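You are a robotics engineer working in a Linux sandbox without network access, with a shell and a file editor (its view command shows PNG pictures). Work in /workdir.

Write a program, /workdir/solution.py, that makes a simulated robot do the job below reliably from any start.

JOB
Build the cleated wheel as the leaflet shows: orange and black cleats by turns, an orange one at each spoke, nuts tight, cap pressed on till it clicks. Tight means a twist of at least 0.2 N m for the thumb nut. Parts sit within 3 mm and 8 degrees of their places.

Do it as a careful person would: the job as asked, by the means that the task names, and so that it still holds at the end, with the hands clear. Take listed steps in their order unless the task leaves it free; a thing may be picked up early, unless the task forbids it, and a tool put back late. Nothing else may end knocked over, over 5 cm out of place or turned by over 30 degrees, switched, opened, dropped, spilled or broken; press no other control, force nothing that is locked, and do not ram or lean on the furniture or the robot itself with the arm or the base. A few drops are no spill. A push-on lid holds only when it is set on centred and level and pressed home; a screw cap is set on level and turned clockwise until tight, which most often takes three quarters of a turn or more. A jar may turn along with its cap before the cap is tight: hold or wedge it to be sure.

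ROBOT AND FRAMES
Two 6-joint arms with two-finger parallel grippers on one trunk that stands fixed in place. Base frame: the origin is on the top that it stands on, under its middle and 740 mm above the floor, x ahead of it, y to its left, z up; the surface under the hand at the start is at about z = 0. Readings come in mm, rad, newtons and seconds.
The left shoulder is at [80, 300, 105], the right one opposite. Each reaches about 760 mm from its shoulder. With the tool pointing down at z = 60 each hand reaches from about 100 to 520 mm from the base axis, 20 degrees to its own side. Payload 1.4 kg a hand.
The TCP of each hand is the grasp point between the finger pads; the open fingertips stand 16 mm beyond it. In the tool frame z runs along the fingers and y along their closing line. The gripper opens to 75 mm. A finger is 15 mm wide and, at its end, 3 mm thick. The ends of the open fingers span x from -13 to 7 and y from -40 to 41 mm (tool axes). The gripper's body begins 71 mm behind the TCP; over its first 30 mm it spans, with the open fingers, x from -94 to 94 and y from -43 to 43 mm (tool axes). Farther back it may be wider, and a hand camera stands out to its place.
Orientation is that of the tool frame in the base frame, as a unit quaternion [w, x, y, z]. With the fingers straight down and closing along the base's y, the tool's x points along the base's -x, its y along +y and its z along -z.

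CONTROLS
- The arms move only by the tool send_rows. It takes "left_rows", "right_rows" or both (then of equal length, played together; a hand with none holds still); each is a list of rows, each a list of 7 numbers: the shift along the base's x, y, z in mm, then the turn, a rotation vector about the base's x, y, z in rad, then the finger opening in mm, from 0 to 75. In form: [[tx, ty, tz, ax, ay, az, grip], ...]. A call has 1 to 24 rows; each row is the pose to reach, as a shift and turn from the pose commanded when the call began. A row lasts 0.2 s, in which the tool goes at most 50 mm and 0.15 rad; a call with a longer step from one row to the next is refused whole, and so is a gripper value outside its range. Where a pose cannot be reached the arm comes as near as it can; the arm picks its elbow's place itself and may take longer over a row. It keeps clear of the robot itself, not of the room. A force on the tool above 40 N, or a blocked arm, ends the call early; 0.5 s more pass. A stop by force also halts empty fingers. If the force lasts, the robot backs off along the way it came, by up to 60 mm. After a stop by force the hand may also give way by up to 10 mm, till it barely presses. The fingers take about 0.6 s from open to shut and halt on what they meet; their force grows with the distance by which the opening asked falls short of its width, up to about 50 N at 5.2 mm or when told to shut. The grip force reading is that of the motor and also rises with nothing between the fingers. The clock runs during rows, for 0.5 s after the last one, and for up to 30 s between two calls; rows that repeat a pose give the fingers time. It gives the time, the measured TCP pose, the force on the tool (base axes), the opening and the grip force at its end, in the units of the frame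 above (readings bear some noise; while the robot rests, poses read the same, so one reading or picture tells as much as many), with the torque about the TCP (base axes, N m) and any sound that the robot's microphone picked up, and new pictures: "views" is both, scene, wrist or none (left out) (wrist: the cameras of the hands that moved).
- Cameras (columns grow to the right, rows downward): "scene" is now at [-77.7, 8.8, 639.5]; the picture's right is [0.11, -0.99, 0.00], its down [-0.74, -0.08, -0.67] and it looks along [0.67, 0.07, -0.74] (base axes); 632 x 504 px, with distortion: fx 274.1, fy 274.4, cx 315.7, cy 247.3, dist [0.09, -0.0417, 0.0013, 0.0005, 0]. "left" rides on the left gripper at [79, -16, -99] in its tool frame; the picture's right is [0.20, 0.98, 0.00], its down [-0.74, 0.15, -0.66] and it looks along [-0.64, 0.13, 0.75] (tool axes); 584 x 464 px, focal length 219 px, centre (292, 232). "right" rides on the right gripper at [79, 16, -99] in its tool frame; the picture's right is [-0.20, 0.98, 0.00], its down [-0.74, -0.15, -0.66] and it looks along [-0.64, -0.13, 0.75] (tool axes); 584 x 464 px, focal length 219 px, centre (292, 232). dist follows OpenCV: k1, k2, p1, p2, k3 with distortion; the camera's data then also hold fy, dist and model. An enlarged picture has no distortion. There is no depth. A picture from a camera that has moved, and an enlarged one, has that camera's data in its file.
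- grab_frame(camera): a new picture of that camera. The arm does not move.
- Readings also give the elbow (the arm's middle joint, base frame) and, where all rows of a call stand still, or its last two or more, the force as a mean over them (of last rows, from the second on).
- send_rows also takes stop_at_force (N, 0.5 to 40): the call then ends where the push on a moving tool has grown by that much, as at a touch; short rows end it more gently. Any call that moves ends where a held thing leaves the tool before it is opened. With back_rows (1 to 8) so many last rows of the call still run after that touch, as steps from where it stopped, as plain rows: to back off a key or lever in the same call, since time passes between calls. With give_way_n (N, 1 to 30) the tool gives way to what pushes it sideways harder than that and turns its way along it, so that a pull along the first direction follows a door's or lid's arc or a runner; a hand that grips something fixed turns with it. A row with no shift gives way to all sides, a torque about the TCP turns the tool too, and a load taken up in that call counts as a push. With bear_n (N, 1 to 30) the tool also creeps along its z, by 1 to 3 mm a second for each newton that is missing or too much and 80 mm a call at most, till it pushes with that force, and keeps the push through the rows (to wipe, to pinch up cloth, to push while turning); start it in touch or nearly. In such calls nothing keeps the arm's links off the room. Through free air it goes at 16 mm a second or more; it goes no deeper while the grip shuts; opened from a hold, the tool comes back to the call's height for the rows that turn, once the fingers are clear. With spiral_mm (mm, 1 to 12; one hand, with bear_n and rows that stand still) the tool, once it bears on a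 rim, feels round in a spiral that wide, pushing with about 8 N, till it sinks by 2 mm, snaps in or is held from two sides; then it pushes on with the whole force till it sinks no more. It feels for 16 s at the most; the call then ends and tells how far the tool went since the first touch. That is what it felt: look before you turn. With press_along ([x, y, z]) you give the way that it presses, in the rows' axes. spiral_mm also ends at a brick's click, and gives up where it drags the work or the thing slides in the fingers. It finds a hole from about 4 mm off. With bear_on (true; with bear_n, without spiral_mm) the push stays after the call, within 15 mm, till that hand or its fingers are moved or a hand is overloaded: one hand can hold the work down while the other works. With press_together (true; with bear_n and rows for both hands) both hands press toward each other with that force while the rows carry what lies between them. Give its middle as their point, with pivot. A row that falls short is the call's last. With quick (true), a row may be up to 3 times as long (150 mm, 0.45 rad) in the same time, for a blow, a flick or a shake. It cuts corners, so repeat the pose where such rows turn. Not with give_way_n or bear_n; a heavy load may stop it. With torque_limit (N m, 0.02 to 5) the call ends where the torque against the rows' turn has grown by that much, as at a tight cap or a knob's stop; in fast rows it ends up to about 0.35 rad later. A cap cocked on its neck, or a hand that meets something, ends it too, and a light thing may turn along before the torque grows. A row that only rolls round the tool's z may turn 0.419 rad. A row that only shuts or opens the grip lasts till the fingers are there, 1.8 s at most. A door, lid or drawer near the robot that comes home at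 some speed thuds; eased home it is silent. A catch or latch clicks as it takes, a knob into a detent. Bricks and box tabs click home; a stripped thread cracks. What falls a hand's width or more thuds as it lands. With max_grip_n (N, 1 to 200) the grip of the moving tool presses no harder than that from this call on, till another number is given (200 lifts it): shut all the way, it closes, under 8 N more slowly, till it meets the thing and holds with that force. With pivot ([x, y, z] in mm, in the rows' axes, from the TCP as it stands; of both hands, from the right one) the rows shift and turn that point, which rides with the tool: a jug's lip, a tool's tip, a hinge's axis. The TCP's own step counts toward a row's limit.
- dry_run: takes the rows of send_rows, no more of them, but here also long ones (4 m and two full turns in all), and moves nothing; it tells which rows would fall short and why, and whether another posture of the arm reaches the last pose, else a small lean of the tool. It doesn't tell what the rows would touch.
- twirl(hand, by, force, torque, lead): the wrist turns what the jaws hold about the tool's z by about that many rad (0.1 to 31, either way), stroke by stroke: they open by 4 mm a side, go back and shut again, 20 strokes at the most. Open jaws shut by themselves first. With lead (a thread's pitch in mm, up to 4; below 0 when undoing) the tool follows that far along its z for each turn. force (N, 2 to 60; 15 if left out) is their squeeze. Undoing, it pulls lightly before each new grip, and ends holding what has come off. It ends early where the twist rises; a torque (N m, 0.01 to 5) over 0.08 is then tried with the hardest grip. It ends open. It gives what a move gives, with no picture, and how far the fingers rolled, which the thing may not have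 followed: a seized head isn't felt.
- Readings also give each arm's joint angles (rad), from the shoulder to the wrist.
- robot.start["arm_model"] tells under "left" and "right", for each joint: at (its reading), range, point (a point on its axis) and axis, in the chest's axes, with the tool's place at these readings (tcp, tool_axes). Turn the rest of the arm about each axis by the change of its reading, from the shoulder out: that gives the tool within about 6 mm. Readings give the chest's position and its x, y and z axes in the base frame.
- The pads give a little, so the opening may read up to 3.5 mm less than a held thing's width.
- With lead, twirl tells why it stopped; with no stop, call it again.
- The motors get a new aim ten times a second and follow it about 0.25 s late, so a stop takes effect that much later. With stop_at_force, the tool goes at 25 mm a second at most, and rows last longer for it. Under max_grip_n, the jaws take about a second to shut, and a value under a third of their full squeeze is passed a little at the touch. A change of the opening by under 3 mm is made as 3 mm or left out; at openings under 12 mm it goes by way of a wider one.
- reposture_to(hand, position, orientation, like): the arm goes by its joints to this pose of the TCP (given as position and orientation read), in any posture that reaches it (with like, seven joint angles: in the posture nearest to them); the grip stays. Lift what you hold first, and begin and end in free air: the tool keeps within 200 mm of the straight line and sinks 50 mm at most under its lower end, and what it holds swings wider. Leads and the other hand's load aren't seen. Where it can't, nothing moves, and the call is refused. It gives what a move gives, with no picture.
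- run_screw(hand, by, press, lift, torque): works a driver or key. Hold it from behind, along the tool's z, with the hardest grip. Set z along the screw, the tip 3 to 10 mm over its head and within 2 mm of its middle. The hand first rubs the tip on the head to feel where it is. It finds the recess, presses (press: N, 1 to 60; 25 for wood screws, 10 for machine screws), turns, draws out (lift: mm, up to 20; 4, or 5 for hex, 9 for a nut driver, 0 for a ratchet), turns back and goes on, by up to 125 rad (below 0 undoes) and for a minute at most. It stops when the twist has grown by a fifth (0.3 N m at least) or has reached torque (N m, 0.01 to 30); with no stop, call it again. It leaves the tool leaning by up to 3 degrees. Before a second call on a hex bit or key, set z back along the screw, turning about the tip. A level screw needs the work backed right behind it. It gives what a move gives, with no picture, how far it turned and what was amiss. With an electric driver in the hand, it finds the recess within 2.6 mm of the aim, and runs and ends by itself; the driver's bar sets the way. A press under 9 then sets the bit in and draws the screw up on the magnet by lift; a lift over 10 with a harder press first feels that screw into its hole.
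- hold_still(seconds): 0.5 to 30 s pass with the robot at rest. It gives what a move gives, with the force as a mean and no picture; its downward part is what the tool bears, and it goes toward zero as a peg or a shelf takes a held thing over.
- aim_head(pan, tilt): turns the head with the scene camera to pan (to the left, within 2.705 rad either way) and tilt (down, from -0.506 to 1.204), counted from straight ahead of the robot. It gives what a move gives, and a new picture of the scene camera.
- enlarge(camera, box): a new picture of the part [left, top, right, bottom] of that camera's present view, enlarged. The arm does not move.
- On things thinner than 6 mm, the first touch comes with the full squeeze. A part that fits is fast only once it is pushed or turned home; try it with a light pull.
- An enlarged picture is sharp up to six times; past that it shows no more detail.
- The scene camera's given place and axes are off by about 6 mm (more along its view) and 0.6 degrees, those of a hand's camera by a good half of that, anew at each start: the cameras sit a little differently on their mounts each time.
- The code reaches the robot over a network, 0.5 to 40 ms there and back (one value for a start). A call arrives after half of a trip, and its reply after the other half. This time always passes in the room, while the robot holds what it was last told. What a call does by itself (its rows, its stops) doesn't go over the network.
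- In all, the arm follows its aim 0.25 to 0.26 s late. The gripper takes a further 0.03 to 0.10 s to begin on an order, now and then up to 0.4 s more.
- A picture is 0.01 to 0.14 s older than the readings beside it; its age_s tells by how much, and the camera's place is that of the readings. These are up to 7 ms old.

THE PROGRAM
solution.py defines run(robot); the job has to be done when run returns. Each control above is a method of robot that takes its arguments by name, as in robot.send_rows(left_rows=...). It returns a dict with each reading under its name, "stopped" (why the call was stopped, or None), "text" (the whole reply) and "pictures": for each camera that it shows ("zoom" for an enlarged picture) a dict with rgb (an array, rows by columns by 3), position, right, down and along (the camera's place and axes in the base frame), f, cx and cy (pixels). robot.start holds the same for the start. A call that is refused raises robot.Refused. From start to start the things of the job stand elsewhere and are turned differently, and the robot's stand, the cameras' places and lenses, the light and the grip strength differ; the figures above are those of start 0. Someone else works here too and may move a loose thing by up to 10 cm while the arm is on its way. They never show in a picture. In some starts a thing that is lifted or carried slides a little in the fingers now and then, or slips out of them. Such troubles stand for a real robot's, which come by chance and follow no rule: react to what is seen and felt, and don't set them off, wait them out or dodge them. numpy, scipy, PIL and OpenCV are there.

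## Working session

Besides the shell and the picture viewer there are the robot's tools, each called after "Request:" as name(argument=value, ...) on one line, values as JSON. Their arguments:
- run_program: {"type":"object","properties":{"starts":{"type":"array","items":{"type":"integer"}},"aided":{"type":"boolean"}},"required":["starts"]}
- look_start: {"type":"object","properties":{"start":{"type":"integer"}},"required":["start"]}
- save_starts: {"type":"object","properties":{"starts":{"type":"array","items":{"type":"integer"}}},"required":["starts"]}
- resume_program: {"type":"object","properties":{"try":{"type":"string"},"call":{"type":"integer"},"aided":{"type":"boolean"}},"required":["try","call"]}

Start 0 reads:
time_s: 0.0
left_position: [396.7, 295.9, 114.7]
left_orientation: [-0.009, -0.001, 1.0, -0.003]
left_contact_force: [0.0, -0.1, 0.3]
left_moment: [-0.01, 0.01, 0.0]
left_opening: 75.1
left_grip_force: 0.0
left_joint angles: [0.009, 0.442, 0.0, 1.328, 1.389, 1.566, 0.009]
left_elbow: [193.0, 298.9, 343.9]
right_position: [396.9, -296.1, 120.3]
right_orientation: [-0.016, 0.001, 1.0, 0.004]
right_contact_force: [0.8, 0.4, 0.1]
right_moment: [-0.03, -0.02, 0.02]
right_opening: 75.1
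right_grip_force: 0.0
right_joint angles: [0.007, 0.459, 0.0, 1.283, 1.431, 1.564, 0.009]
right_elbow: [197.2, -299.0, 341.8]
chest position: [0.2, 0.1, 105.2]
chest axes: [[1.0, 0.0, 0.0], [0.0, 1.0, 0.0], [0.0, 0.0, 1.0]]
head pan, tilt: [0.106, 0.838]
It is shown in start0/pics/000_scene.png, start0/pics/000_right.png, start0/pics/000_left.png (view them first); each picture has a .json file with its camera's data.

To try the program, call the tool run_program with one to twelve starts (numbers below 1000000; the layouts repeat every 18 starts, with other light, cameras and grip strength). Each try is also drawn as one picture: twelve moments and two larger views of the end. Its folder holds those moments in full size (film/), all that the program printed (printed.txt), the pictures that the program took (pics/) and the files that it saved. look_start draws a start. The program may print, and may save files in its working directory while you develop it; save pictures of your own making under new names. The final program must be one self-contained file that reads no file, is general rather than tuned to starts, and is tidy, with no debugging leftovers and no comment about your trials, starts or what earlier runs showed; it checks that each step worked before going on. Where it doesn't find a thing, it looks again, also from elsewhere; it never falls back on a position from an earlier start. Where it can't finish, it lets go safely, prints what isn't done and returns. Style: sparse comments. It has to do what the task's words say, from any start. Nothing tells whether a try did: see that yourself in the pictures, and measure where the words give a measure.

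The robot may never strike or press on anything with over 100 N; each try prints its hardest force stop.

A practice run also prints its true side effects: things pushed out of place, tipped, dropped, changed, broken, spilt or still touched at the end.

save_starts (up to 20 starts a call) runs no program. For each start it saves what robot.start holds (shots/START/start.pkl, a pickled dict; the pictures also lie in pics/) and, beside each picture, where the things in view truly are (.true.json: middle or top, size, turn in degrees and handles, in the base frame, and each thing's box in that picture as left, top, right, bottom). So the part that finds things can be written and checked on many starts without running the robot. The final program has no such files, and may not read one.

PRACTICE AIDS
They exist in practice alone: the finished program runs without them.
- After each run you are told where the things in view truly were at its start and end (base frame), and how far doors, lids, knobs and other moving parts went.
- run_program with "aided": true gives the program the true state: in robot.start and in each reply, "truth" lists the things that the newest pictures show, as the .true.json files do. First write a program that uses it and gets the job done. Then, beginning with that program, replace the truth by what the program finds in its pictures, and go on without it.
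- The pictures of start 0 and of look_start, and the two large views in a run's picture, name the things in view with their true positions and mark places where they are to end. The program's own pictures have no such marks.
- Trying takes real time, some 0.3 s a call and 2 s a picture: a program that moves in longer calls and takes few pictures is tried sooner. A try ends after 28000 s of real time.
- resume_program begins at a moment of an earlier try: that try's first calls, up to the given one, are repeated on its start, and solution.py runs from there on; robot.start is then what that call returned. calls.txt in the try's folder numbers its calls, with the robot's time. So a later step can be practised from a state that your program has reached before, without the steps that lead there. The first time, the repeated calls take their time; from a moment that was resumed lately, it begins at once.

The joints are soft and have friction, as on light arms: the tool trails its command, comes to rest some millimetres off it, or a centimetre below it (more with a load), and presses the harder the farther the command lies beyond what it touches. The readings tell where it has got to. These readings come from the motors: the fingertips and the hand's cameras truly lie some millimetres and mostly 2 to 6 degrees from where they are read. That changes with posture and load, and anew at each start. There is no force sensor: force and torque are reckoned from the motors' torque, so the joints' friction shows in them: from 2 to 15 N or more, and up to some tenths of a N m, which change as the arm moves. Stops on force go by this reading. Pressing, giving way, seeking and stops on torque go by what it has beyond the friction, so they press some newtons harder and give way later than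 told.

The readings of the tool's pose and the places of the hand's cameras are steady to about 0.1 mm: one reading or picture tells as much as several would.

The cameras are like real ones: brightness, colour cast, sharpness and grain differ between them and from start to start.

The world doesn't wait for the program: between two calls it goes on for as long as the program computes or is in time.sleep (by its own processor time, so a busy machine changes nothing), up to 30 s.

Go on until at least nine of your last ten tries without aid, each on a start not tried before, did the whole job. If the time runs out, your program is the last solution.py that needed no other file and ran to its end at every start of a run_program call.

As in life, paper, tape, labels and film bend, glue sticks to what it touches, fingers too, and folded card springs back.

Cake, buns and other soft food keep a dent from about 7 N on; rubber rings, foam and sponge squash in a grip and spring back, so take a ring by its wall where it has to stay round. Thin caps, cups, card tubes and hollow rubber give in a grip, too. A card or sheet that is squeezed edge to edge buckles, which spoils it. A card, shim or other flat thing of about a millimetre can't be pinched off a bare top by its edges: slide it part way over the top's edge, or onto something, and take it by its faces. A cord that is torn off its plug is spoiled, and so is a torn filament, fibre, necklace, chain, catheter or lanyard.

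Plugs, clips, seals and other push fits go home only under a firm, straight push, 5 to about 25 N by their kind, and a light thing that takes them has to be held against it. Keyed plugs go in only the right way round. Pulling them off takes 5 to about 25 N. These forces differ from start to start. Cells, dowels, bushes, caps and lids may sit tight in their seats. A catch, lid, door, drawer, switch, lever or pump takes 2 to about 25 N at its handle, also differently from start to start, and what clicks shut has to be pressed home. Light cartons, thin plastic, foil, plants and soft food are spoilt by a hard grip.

```bash
cd /workdir; ls -laR . | head -50; cat start0/pics/*.json; nproc; free -g; python3 -c "import cv2, numpy, scipy; print(cv2.__version__, numpy.__version__, scipy.__version__)"
```

```text
.:
total 16
drwxr-xr-x  4 agent agent 4096 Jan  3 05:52 .
drwxr-xr-x 22 root  root  4096 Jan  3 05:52 ..
drwxr-xr-x  2 agent agent 4096 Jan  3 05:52 pics
drwxr-xr-x  3 agent agent 4096 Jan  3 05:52 start0

./pics:
total 8
drwxr-xr-x 2 agent agent 4096 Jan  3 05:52 .
drwxr-xr-x 4 agent agent 4096 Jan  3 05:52 ..

./start0:
total 12
drwxr-xr-x 3 agent agent 4096 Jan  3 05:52 .
drwxr-xr-x 4 agent agent 4096 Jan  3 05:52 ..
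drwxr-xr-x 2 agent agent 4096 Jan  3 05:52 pics

./start0/pics:
total 1172
drwxr-xr-x 2 agent agent   4096 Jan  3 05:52 .
drwxr-xr-x 3 agent agent   4096 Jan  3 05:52 ..
-rw-r--r-- 1 agent agent    195 Jan  1  1970 000_left.json
-rw-r--r-- 1 agent agent 349279 Jan  1  1970 000_left.png
-rw-r--r-- 1 agent agent    198 Jan  1  1970 000_right.json
-rw-r--r-- 1 agent agent 408885 Jan  1  1970 000_right.png
-rw-r--r-- 1 agent agent    268 Jan  1  1970 000_scene.json
-rw-r--r-- 1 agent agent 415008 Jan  1  1970 000_scene.png
{"position": [320.3, 279.7, 215.8], "right": [-0.2051, 0.9787, -0.0008], "down": [0.7497, 0.1576, 0.6428], "along": [0.6293, 0.1311, -0.766], "f": 219.1, "cx": 292.0, "cy": 232.0, "age_s": 0.054}{"position": [320.2, -279.5, 221.9], "right": [0.2044, 0.9789, -0.0007], "down": [0.7599, -0.1582, 0.6305], "along": [0.6172, -0.1294, -0.7762], "f": 219.1, "cx": 292.0, "cy": 232.0, "age_s": 0.045}{"position": [-77.7, 8.8, 639.5], "right": [0.107, -0.9943, 0.0], "down": [-0.7386, -0.0795, -0.6694], "along": [0.6656, 0.0716, -0.7429], "f": 274.1, "cx": 315.7, "cy": 247.3, "fy": 274.4, "dist": [0.09, -0.0417, 0.0013, 0.0005, 0], "model": "radial", "age_s": 0.047}2
               total        used        free      shared  buff/cache   available
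Mem:               3           0           3           0           0           3
Swap:              0           0           0
4.12.0 2.3.5 1.16.1
```

View /workdir/start0/pics/000_scene.png

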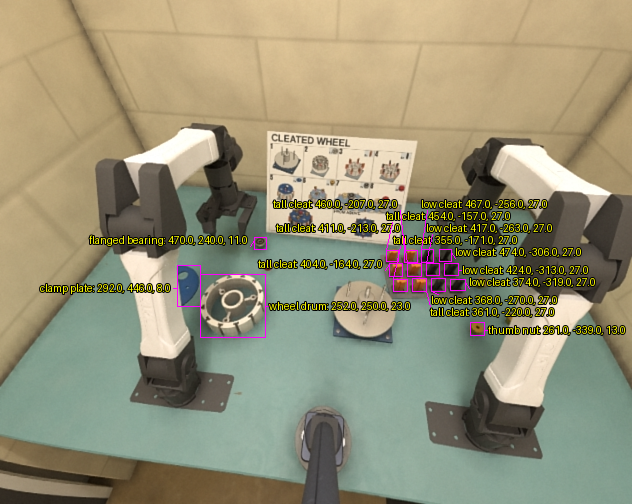

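View /workdir/start0/pics/000_right.png

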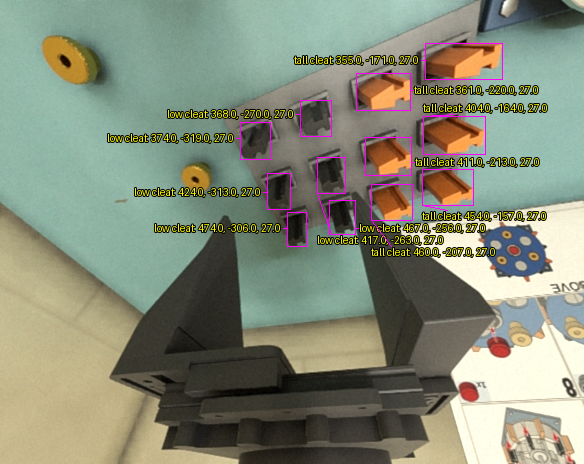

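View /workdir/start0/pics/000_left.png

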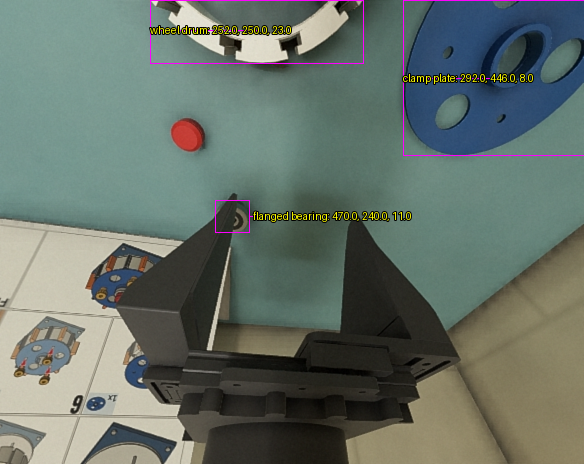

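Request:
save_starts(starts=[0,1,2,3,4,5,6,7,8,9,10,11,12,13,14,15,16,17])

```text
shots/0: start.pkl, pics/000_scene.true.json, pics/000_right.true.json, pics/000_left.true.json
shots/1: start.pkl, pics/000_scene.true.json, pics/000_right.true.json, pics/000_left.true.json
shots/2: start.pkl, pics/000_scene.true.json, pics/000_right.true.json, pics/000_left.true.json
shots/3: start.pkl, pics/000_scene.true.json, pics/000_right.true.json, pics/000_left.true.json
shots/4: start.pkl, pics/000_scene.true.json, pics/000_right.true.json, pics/000_left.true.json
shots/5: start.pkl, pics/000_scene.true.json, pics/000_right.true.json, pics/000_left.true.json
shots/6: start.pkl, pics/000_scene.true.json, pics/000_right.true.json, pics/000_left.true.json
shots/7: start.pkl, pics/000_scene.true.json, pics/000_right.true.json, pics/000_left.true.json
shots/8: start.pkl, pics/000_scene.true.json, pics/000_right.true.json, pics/000_left.true.json
shots/9: start.pkl, pics/000_scene.true.json, pics/000_right.true.json, pics/000_left.true.json
shots/10: start.pkl, pics/000_scene.true.json, pics/000_right.true.json, pics/000_left.true.json
shots/11: start.pkl, pics/000_scene.true.json, pics/000_right.true.json, pics/000_left.true.json
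shots/12: start.pkl, pics/000_scene.true.json, pics/000_right.true.json, pics/000_left.true.json
shots/13: start.pkl, pics/000_scene.true.json, pics/000_right.true.json, pics/000_left.true.json
shots/14: start.pkl, pics/000_scene.true.json, pics/000_right.true.json, pics/000_left.true.json
shots/15: start.pkl, pics/000_scene.true.json, pics/000_right.true.json, pics/000_left.true.json
shots/16: start.pkl, pics/000_scene.true.json, pics/000_right.true.json, pics/000_left.true.json
shots/17: start.pkl, pics/000_scene.true.json, pics/000_right.true.json, pics/000_left.true.json
```

```bash
cd /workdir; cat > solution.py <<'EOF'
import numpy as np
from PIL import Image
def run(robot):
    print({k:v for k,v in robot.start.items() if k!='pictures'})
    for i,box in enumerate([[260,125,420,250],[265,140,345,200],[335,140,415,200],[265,175,345,235],[335,180,415,245],[315,270,415,350],[180,260,280,340],[380,230,490,340]]):
        r=robot.enlarge(camera='scene',box=box)
        p=r['pictures']['zoom']
        print({k:v for k,v in p.items() if k!='rgb'}, p['rgb'].shape)
    print({k:v for k,v in r.items() if k!='pictures'})
EOF
```

```text
(no output)
```

Request:
run_program(starts=[0], aided=true)

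```text
start 0: the program ran to its end; ended at 0 s after 8 calls; force stops 0; side effects: none; picture: runs/002_start0/film.png
truly, at the start (base frame, mm): wheel drum middle [252.0, 250.0, 23.0], turned -95.0 degrees; tall cleat middle [355.0, -171.0, 27.0], turned -82.0 degrees; low cleat middle [368.0, -270.0, 27.0], turned -82.0 degrees; tall cleat middle [361.0, -220.0, 27.0], turned -82.0 degrees; low cleat middle [374.0, -319.0, 27.0], turned -82.0 degrees; tall cleat middle [404.0, -164.0, 27.0], turned -82.0 degrees; low cleat middle [417.0, -263.0, 27.0], turned -82.0 degrees; tall cleat middle [411.0, -213.0, 27.0], turned -82.0 degrees; low cleat middle [424.0, -313.0, 27.0], turned -82.0 degrees; tall cleat middle [454.0, -157.0, 27.0], turned -82.0 degrees; low cleat middle [467.0, -256.0, 27.0], turned -82.0 degrees; tall cleat middle [460.0, -207.0, 27.0], turned -82.0 degrees; low cleat middle [474.0, -306.0, 27.0], turned -82.0 degrees; clamp plate middle [292.0, 446.0, 8.0], turned -114.0 degrees; flanged bearing middle [470.0, 240.0, 11.0], turned -83.0 degrees; thumb nut middle [261.0, -339.0, 13.0], turned -65.0 degrees
truly, at the end (base frame, mm): wheel drum middle [252.0, 250.0, 23.0], turned -95.0 degrees; tall cleat middle [355.0, -171.0, 27.0], turned -82.0 degrees; low cleat middle [368.0, -270.0, 27.0], turned -82.0 degrees; tall cleat middle [361.0, -220.0, 27.0], turned -82.0 degrees; low cleat middle [374.0, -319.0, 27.0], turned -82.0 degrees; tall cleat middle [404.0, -164.0, 27.0], turned -82.0 degrees; low cleat middle [417.0, -263.0, 27.0], turned -82.0 degrees; tall cleat middle [411.0, -213.0, 27.0], turned -82.0 degrees; low cleat middle [424.0, -313.0, 27.0], turned -82.0 degrees; tall cleat middle [454.0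, -157.0, 27.0], turned -82.0 degrees; low cleat middle [467.0, -256.0, 27.0], turned -82.0 degrees; tall cleat middle [460.0, -207.0, 27.0], turned -82.0 degrees; low cleat middle [474.0, -306.0, 27.0], turned -82.0 degrees; clamp plate middle [292.0, 446.0, 8.0], turned -114.0 degrees; flanged bearing middle [470.0, 240.0, 11.0], turned -83.0 degrees; thumb nut middle [261.0, -339.0, 13.0], turned -65.0 degrees
 0.    ]), 'down': array([-0.7386, -0.0795, -0.6694]), 'along': array([ 0.6656,  0.0716, -0.7429]), 'f': 1274.8, 'cx': -225.2, 'cy': 79.9, 'age_s': 0.054} (504, 632, 3)
{'stopped': None, 'text': '4.65 times; it has an f, cx and cy of its own', '4.65 times; it has an f, cx and cy of its own': '', 'truth': [{'name': 'wheel drum', 'centre': [252.0, 250.0, 23.0], 'size': [150.0, 150.0, 46.0], 'yaw': -95.0, 'tilt': 0, 'foot_top_z': [0.0, 46.0]}, {'name': 'tall cleat', 'centre': [355.0, -171.0, 27.0], 'size': [25.0, 14.0, 45.0], 'yaw': -82.0, 'tilt': 0, 'foot_top_z': [4.0, 49.0]}, {'name': 'low cleat', 'centre': [368.0, -270.0, 27.0], 'size': [19.0, 14.0, 45.0], 'yaw': -82.0, 'tilt': 0, 'foot_top_z': [4.0, 49.0]}, {'name': 'tall cleat', 'centre': [361.0, -220.0, 27.0], 'size': [25.0, 14.0, 45.0], 'yaw': -82.0, 'tilt': 0, 'foot_top_z': [4.0, 49.0]}, {'name': 'low cleat', 'centre': [374.0, -319.0, 27.0], 'size': [19.0, 14.0, 45.0], 'yaw': -82.0, 'tilt': 0, 'foot_top_z': [4.0, 49.0]}, {'name': 'tall cleat', 'centre': [404.0, -164.0, 27.0], 'size': [25.0, 14.0, 45.0], 'yaw': -82.0, 'tilt': 0, 'foot_top_z': [4.0, 49.0]}, {'name': 'low cleat', 'centre': [417.0, -263.0, 27.0], 'size': [19.0, 14.0, 45.0], 'yaw': -82.0, 'tilt': 0, 'foot_top_z': [4.0, 49.0]}, {'name': 'tall cleat', 'centre': [411.0, -213.0, 27.0], 'size': [25.0, 14.0, 45.0], 'yaw': -82.0, 'tilt': 0, 'foot_top_z':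 [4.0, 49.0]}, {'name': 'low cleat', 'centre': [424.0, -313.0, 27.0], 'size': [19.0, 14.0, 45.0], 'yaw': -82.0, 'tilt': 0, 'foot_top_z': [4.0, 49.0]}, {'name': 'tall cleat', 'centre': [454.0, -157.0, 27.0], 'size': [25.0, 14.0, 45.0], 'yaw': -82.0, 'tilt': 0, 'foot_top_z': [4.0, 49.0]}, {'name': 'low cleat', 'centre': [467.0, -256.0, 27.0], 'size': [19.0, 14.0, 45.0], 'yaw': -82.0, 'tilt': 0, 'foot_top_z': [4.0, 49.0]}, {'name': 'tall cleat', 'centre': [460.0, -207.0, 27.0], 'size': [25.0, 14.0, 45.0], 'yaw': -82.0, 'tilt': 0, 'foot_top_z': [4.0, 49.0]}, {'name': 'low cleat', 'centre': [474.0, -306.0, 27.0], 'size': [19.0, 14.0, 45.0], 'yaw': -82.0, 'tilt': 0, 'foot_top_z': [4.0, 49.0]}, {'name': 'clamp plate', 'centre': [292.0, 446.0, 8.0], 'size': [152.0, 152.0, 16.0], 'yaw': -114.0, 'tilt': 0, 'foot_top_z': [0.0, 16.0]}, {'name': 'flanged bearing', 'centre': [470.0, 240.0, 11.0], 'size': [36.0, 36.0, 22.0], 'yaw': -83.0, 'tilt': 0, 'foot_top_z': [0.0, 22.0]}, {'name': 'thumb nut', 'centre': [261.0, -339.0, 13.0], 'size': [26.0, 26.0, 25.0], 'yaw': -65.0, 'tilt': 0, 'foot_top_z': [0.0, 25.0]}]}
```

```bash
cd /workdir; ls -R runs/002_start0 | head -60; head -c 6000 runs/002_start0/printed.txt; cat runs/002_start0/calls.txt; cat shots/0/pics/000_left.true.json
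```

```text
runs/002_start0:
calls.txt
film
film.png
pics
printed.txt
solution.py

runs/002_start0/film:
00_0s.png
01_0s.png
02_0s.png
03_0s.png
04_0s.png
05_0s.png
06_0s.png
07_0s.png
08_0s.png
09_0s.png
10_0s.png
11_0s.png

runs/002_start0/pics:
000_left.json
000_left.png
000_right.json
000_right.png
000_scene.json
000_scene.png
001_zoom.json
001_zoom.png
002_zoom.json
002_zoom.png
003_zoom.json
003_zoom.png
004_zoom.json
004_zoom.png
005_zoom.json
005_zoom.png
006_zoom.json
006_zoom.png
007_zoom.json
007_zoom.png
008_zoom.json
008_zoom.png
{'stopped': None, 'text': 'time_s: 0.0\nleft_position: [396.7, 295.9, 114.7]\nleft_orientation: [-0.009, -0.001, 1.0, -0.003]\nleft_contact_force: [0.0, -0.1, 0.3]\nleft_moment: [-0.01, 0.01, 0.0]\nleft_opening: 75.1\nleft_grip_force: 0.0\nleft_joint angles: [0.009, 0.442, 0.0, 1.328, 1.389, 1.566, 0.009]\nleft_elbow: [193.0, 298.9, 343.9]\nright_position: [396.9, -296.1, 120.3]\nright_orientation: [-0.016, 0.001, 1.0, 0.004]\nright_contact_force: [0.8, 0.4, 0.1]\nright_moment: [-0.03, -0.02, 0.02]\nright_opening: 75.1\nright_grip_force: 0.0\nright_joint angles: [0.007, 0.459, 0.0, 1.283, 1.431, 1.564, 0.009]\nright_elbow: [197.2, -299.0, 341.8]\nchest position: [0.2, 0.1, 105.2]\nchest axes: [[1.0, 0.0, 0.0], [0.0, 1.0, 0.0], [0.0, 0.0, 1.0]]\nhead pan, tilt: [0.106, 0.838]', 'time_s': 0.0, 'left_position': [396.7, 295.9, 114.7], 'left_orientation': [-0.009, -0.001, 1.0, -0.003], 'left_contact_force': [0.0, -0.1, 0.3], 'left_moment': [-0.01, 0.01, 0.0], 'left_opening': 75.1, 'left_grip_force': 0.0, 'left_joint angles': [0.009, 0.442, 0.0, 1.328, 1.389, 1.566, 0.009], 'left_elbow': [193.0, 298.9, 343.9], 'right_position': [396.9, -296.1, 120.3], 'right_orientation': [-0.016, 0.001, 1.0, 0.004], 'right_contact_force': [0.8, 0.4, 0.1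], 'right_moment': [-0.03, -0.02, 0.02], 'right_opening': 75.1, 'right_grip_force': 0.0, 'right_joint angles': [0.007, 0.459, 0.0, 1.283, 1.431, 1.564, 0.009], 'right_elbow': [197.2, -299.0, 341.8], 'chest position': [0.2, 0.1, 105.2], 'chest axes': [[1.0, 0.0, 0.0], [0.0, 1.0, 0.0], [0.0, 0.0, 1.0]], 'head pan, tilt': [0.106, 0.838], 'truth': [{'name': 'wheel drum', 'centre': [252.0, 250.0, 23.0], 'size': [150.0, 150.0, 46.0], 'yaw': -95.0, 'tilt': 0, 'foot_top_z': [0.0, 46.0]}, {'name': 'tall cleat', 'centre': [355.0, -171.0, 27.0], 'size': [25.0, 14.0, 45.0], 'yaw': -82.0, 'tilt': 0, 'foot_top_z': [4.0, 49.0]}, {'name': 'low cleat', 'centre': [368.0, -270.0, 27.0], 'size': [19.0, 14.0, 45.0], 'yaw': -82.0, 'tilt': 0, 'foot_top_z': [4.0, 49.0]}, {'name': 'tall cleat', 'centre': [361.0, -220.0, 27.0], 'size': [25.0, 14.0, 45.0], 'yaw': -82.0, 'tilt': 0, 'foot_top_z': [4.0, 49.0]}, {'name': 'low cleat', 'centre': [374.0, -319.0, 27.0], 'size': [19.0, 14.0, 45.0], 'yaw': -82.0, 'tilt': 0, 'foot_top_z': [4.0, 49.0]}, {'name': 'tall cleat', 'centre': [404.0, -164.0, 27.0], 'size': [25.0, 14.0, 45.0], 'yaw': -82.0, 'tilt': 0, 'foot_top_z': [4.0, 49.0]}, {'name': 'low cleat', 'centre': [417.0, -263.0, 27.0], 'size': [19.0, 14.0, 45.0], 'yaw': -82.0, 'tilt': 0, 'foot_top_z': [4.0, 49.0]}, {'name': 'tall cleat', 'centre': [411.0, -213.0, 27.0], 'size': [25.0, 14.0, 45.0], 'yaw': -82.0, 'tilt': 0, 'foot_top_z': [4.0, 49.0]}, {'name': 'low cleat', 'centre': [424.0, -313.0, 27.0], 'size': [19.0, 14.0, 45.0], 'yaw': -82.0, 'tilt': 0, 'foot_top_z': [4.0, 49.0]}, {'name': 'tall cleat', 'centre': [454.0, -157.0, 27.0], 'size': [25.0, 14.0, 45.0], 'yaw': -82.0, 'tilt': 0, 'foot_top_z': [4.0, 49.0]}, {'name': 'low cleat', 'centre': [467.0, -256.0, 27.0], 'size': [19.0, 14.0, 45.0], 'yaw':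 -82.0, 'tilt': 0, 'foot_top_z': [4.0, 49.0]}, {'name': 'tall cleat', 'centre': [460.0, -207.0, 27.0], 'size': [25.0, 14.0, 45.0], 'yaw': -82.0, 'tilt': 0, 'foot_top_z': [4.0, 49.0]}, {'name': 'low cleat', 'centre': [474.0, -306.0, 27.0], 'size': [19.0, 14.0, 45.0], 'yaw': -82.0, 'tilt': 0, 'foot_top_z': [4.0, 49.0]}, {'name': 'clamp plate', 'centre': [292.0, 446.0, 8.0], 'size': [152.0, 152.0, 16.0], 'yaw': -114.0, 'tilt': 0, 'foot_top_z': [0.0, 16.0]}, {'name': 'flanged bearing', 'centre': [470.0, 240.0, 11.0], 'size': [36.0, 36.0, 22.0], 'yaw': -83.0, 'tilt': 0, 'foot_top_z': [0.0, 22.0]}, {'name': 'thumb nut', 'centre': [261.0, -339.0, 13.0], 'size': [26.0, 26.0, 25.0], 'yaw': -65.0, 'tilt': 0, 'foot_top_z': [0.0, 25.0]}], 'arm_model': {'left': {'at': [0.00838, 0.44122, 0.0, 1.32802, 1.38911, 1.56608, 0.0096], 'range': [[-2.58309, 3.01942], [-1.53589, 2.05949], [0.0, 0.0], [0.03491, 3.05433], [-1.53589, 1.53589], [0.03491, 3.10669], [-2.05949, 2.05949]], 'point': [[60.0, 300.0, -40.9], [80.0, 299.8, 0.0], [80.0, 299.8, 0.0], [192.7, 298.9, 238.7], [444.8, 296.8, 249.2], [483.0, 296.5, 174.6], [442.9, 296.6, 140.0]], 'axis': [[0.0, 0.0, -1.0], [0.0083, 1.0, 0.0], [0.0, 0.0, 0.0], [0.0083, 1.0, 0.0], [0.0083, 1.0, 0.0], [0.9998, -0.0083, -0.0168], [0.0168, 0.0046, 0.9998]], 'slides': [False, False, False, False, False, False, False], 'tcp': [396.7, 296.0, 9.7], 'tool_axes': [[-0.9999, -0.0012, 0.0169], [-0.0013, 1.0, -0.0046], [-0.0168, -0.0046, -0.9998]]}, 'right': {'at': [0.0075, 0.45955, 0.0, 1.28264, 1.43187, 1.56416, 0.0096], 'range': [[-2.58309, 3.01942], [-1.53589, 2.05949], [0.0, 0.0], [0.03491, 3.05433], [-1.53589, 1.53589], [0.03491, 3.10669], [-2.05949, 2.05949]], 'point': [[60.0, -300.0, -40.9], [80.0, -299.8, 0.0], [80.0, -299.8, 0.0], [197.1, -299.0, 236.6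], [448.7, -297.1, 254.0], [485.8, -296.8, 178.7], [445.2, -296.9, 144.7]], 'axis': [[0.0, 0.0, 1.0], [-0.0074, 1.0, 0.0], [0.0, 0.0, 0.0], [-0.0074, 1.0, 0.0], [-0.0074, 1.0, 0.0], [-0.9994, -0.0074, 0.0325], [-0.0326, 0.0064, -0.9995]], 'slides': [False, False, False, False, False, False, False], 'tcp': [396.9, -296.0, 15.2], 'tool_axes': [[-0.9995, 0.0021, 0.0326], [0.0024, 1.0, 0.0063], [-0.0326, 0.0064, -0.9995]]}}}
{'position': array([-77.7,   8.8, 639.5]), 'right': array([ 0.107 , -0.9943,  0.    ]), 'down': array([-0.7386, -0.0795, -0.6694]), 'along': array([ 0.6656,  0.0716, -0.7429]), 'f': 1092.9, 'cx': 221.2, 'cy': 486.7, 'age_s': 0.027} (504, 632, 3)
{'position': array([-77.7,   8.8, 639.5]), 'right': array([ 0.107 , -0.9943,  0.    ]), 'down': array([-0.7386, -0.0795, -0.6694]), 'along': array([ 0.6656,  0.0716, -0.7429]), 'f': 2173.5, 'cx': 400.1, 'cy': 858.6, 'age_s': 0.054} (504, 632, 3)
{'position': array([-77.7,   8.8, 639.5]), 'right': array([ 0.107 , -0.9943,  0.    ]), 'down': array([-0.7386, -0.0795, -0.6694]), 'along': array([ 0.6656,  0.0716, -0.7429]), 'f': 2193.9, 'cx': -152.4, 'cy': 863.0, 'age_s': 01 0.1 s enlarge
2 0.1 s enlarge
3 0.2 s enlarge
4 0.2 s enlarge
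5 0.3 s enlarge
6 0.3 s enlarge
7 0.4 s enlarge
8 0.4 s enlarge
{"time_s": 0.0, "things": [{"name": "wheel drum", "centre": [252.0, 250.0, 23.0], "size": [150.0, 150.0, 46.0], "yaw": -95.0, "tilt": 0, "foot_top_z": [0.0, 46.0], "box": [150, 0, 363, 63]}, {"name": "tall cleat", "centre": [355.0, -171.0, 27.0], "size": [25.0, 14.0, 45.0], "yaw": -82.0, "tilt": 0, "foot_top_z": [4.0, 49.0]}, {"name": "low cleat", "centre": [368.0, -270.0, 27.0], "size": [19.0, 14.0, 45.0], "yaw": -82.0, "tilt": 0, "foot_top_z": [4.0, 49.0]}, {"name": "tall cleat", "centre": [361.0, -220.0, 27.0], "size": [25.0, 14.0, 45.0], "yaw": -82.0, "tilt": 0, "foot_top_z": [4.0, 49.0]}, {"name": "low cleat", "centre": [374.0, -319.0, 27.0], "size": [19.0, 14.0, 45.0], "yaw": -82.0, "tilt": 0, "foot_top_z": [4.0, 49.0]}, {"name": "tall cleat", "centre": [404.0, -164.0, 27.0], "size": [25.0, 14.0, 45.0], "yaw": -82.0, "tilt": 0, "foot_top_z": [4.0, 49.0]}, {"name": "low cleat", "centre": [417.0, -263.0, 27.0], "size": [19.0, 14.0, 45.0], "yaw": -82.0, "tilt": 0, "foot_top_z": [4.0, 49.0]}, {"name": "tall cleat", "centre": [411.0, -213.0, 27.0], "size": [25.0, 14.0, 45.0], "yaw": -82.0, "tilt": 0, "foot_top_z": [4.0, 49.0]}, {"name": "low cleat", "centre": [424.0, -313.0, 27.0], "size": [19.0, 14.0, 45.0], "yaw": -82.0, "tilt": 0, "foot_top_z": [4.0, 49.0]}, {"name": "tall cleat", "centre": [454.0, -157.0, 27.0], "size": [25.0, 14.0, 45.0], "yaw": -82.0, "tilt": 0, "foot_top_z": [4.0, 49.0]}, {"name": "low cleat", "centre": [467.0, -256.0, 27.0], "size": [19.0, 14.0, 45.0], "yaw": -82.0, "tilt": 0, "foot_top_z": [4.0, 49.0]}, {"name": "tall cleat", "centre": [460.0, -207.0, 27.0], "size": [25.0, 14.0, 45.0], "yaw": -82.0, "tilt": 0, "foot_top_z": [4.0, 49.0]}, {"name": "low cleat", "centre": [474.0, -306.0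, 27.0], "size": [19.0, 14.0, 45.0], "yaw": -82.0, "tilt": 0, "foot_top_z": [4.0, 49.0]}, {"name": "clamp plate", "centre": [292.0, 446.0, 8.0], "size": [152.0, 152.0, 16.0], "yaw": -114.0, "tilt": 0, "foot_top_z": [0.0, 16.0], "box": [403, 0, 584, 155]}, {"name": "flanged bearing", "centre": [470.0, 240.0, 11.0], "size": [36.0, 36.0, 22.0], "yaw": -83.0, "tilt": 0, "foot_top_z": [0.0, 22.0], "box": [215, 200, 249, 232]}, {"name": "thumb nut", "centre": [261.0, -339.0, 13.0], "size": [26.0, 26.0, 25.0], "yaw": -65.0, "tilt": 0, "foot_top_z": [0.0, 25.0]}]}
```

View /workdir/runs/002_start0/pics/001_zoom.png

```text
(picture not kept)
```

```bash
cd /workdir; mkdir -p tmp tools; cat > tools/mont.py <<'EOF'
import sys
from PIL import Image, ImageDraw
def mont(files,out,cols=2,scale=1.0):
    ims=[Image.open(f).convert('RGB') for f in files]
    ims=[i.resize((int(i.width*scale),int(i.height*scale)),Image.LANCZOS) for i in ims]
    w=max(i.width for i in ims);h=max(i.height for i in ims)
    rows=(len(ims)+cols-1)//cols
    M=Image.new('RGB',(w*cols,h*rows))
    d=ImageDraw.Draw(M)
    for k,i in enumerate(ims):
        M.paste(i,((k%cols)*w,(k//cols)*h))
        d.text(((k%cols)*w+3,(k//cols)*h+3),'/'.join(files[k].split('/')[-3:]).replace('pics/',''),fill=(255,0,255))
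    M.save(out)
if __name__=='__main__':
    mont(sys.argv[4:],sys.argv[1],int(sys.argv[2]),float(sys.argv[3]))
EOF
python3 tools/mont.py tmp/a.png 2 1.2 runs/002_start0/pics/00[2-5]_zoom.png; python3 tools/mont.py tmp/b.png 2 1.2 runs/002_start0/pics/00[6-8]_zoom.png
```

```text
(no output)
```

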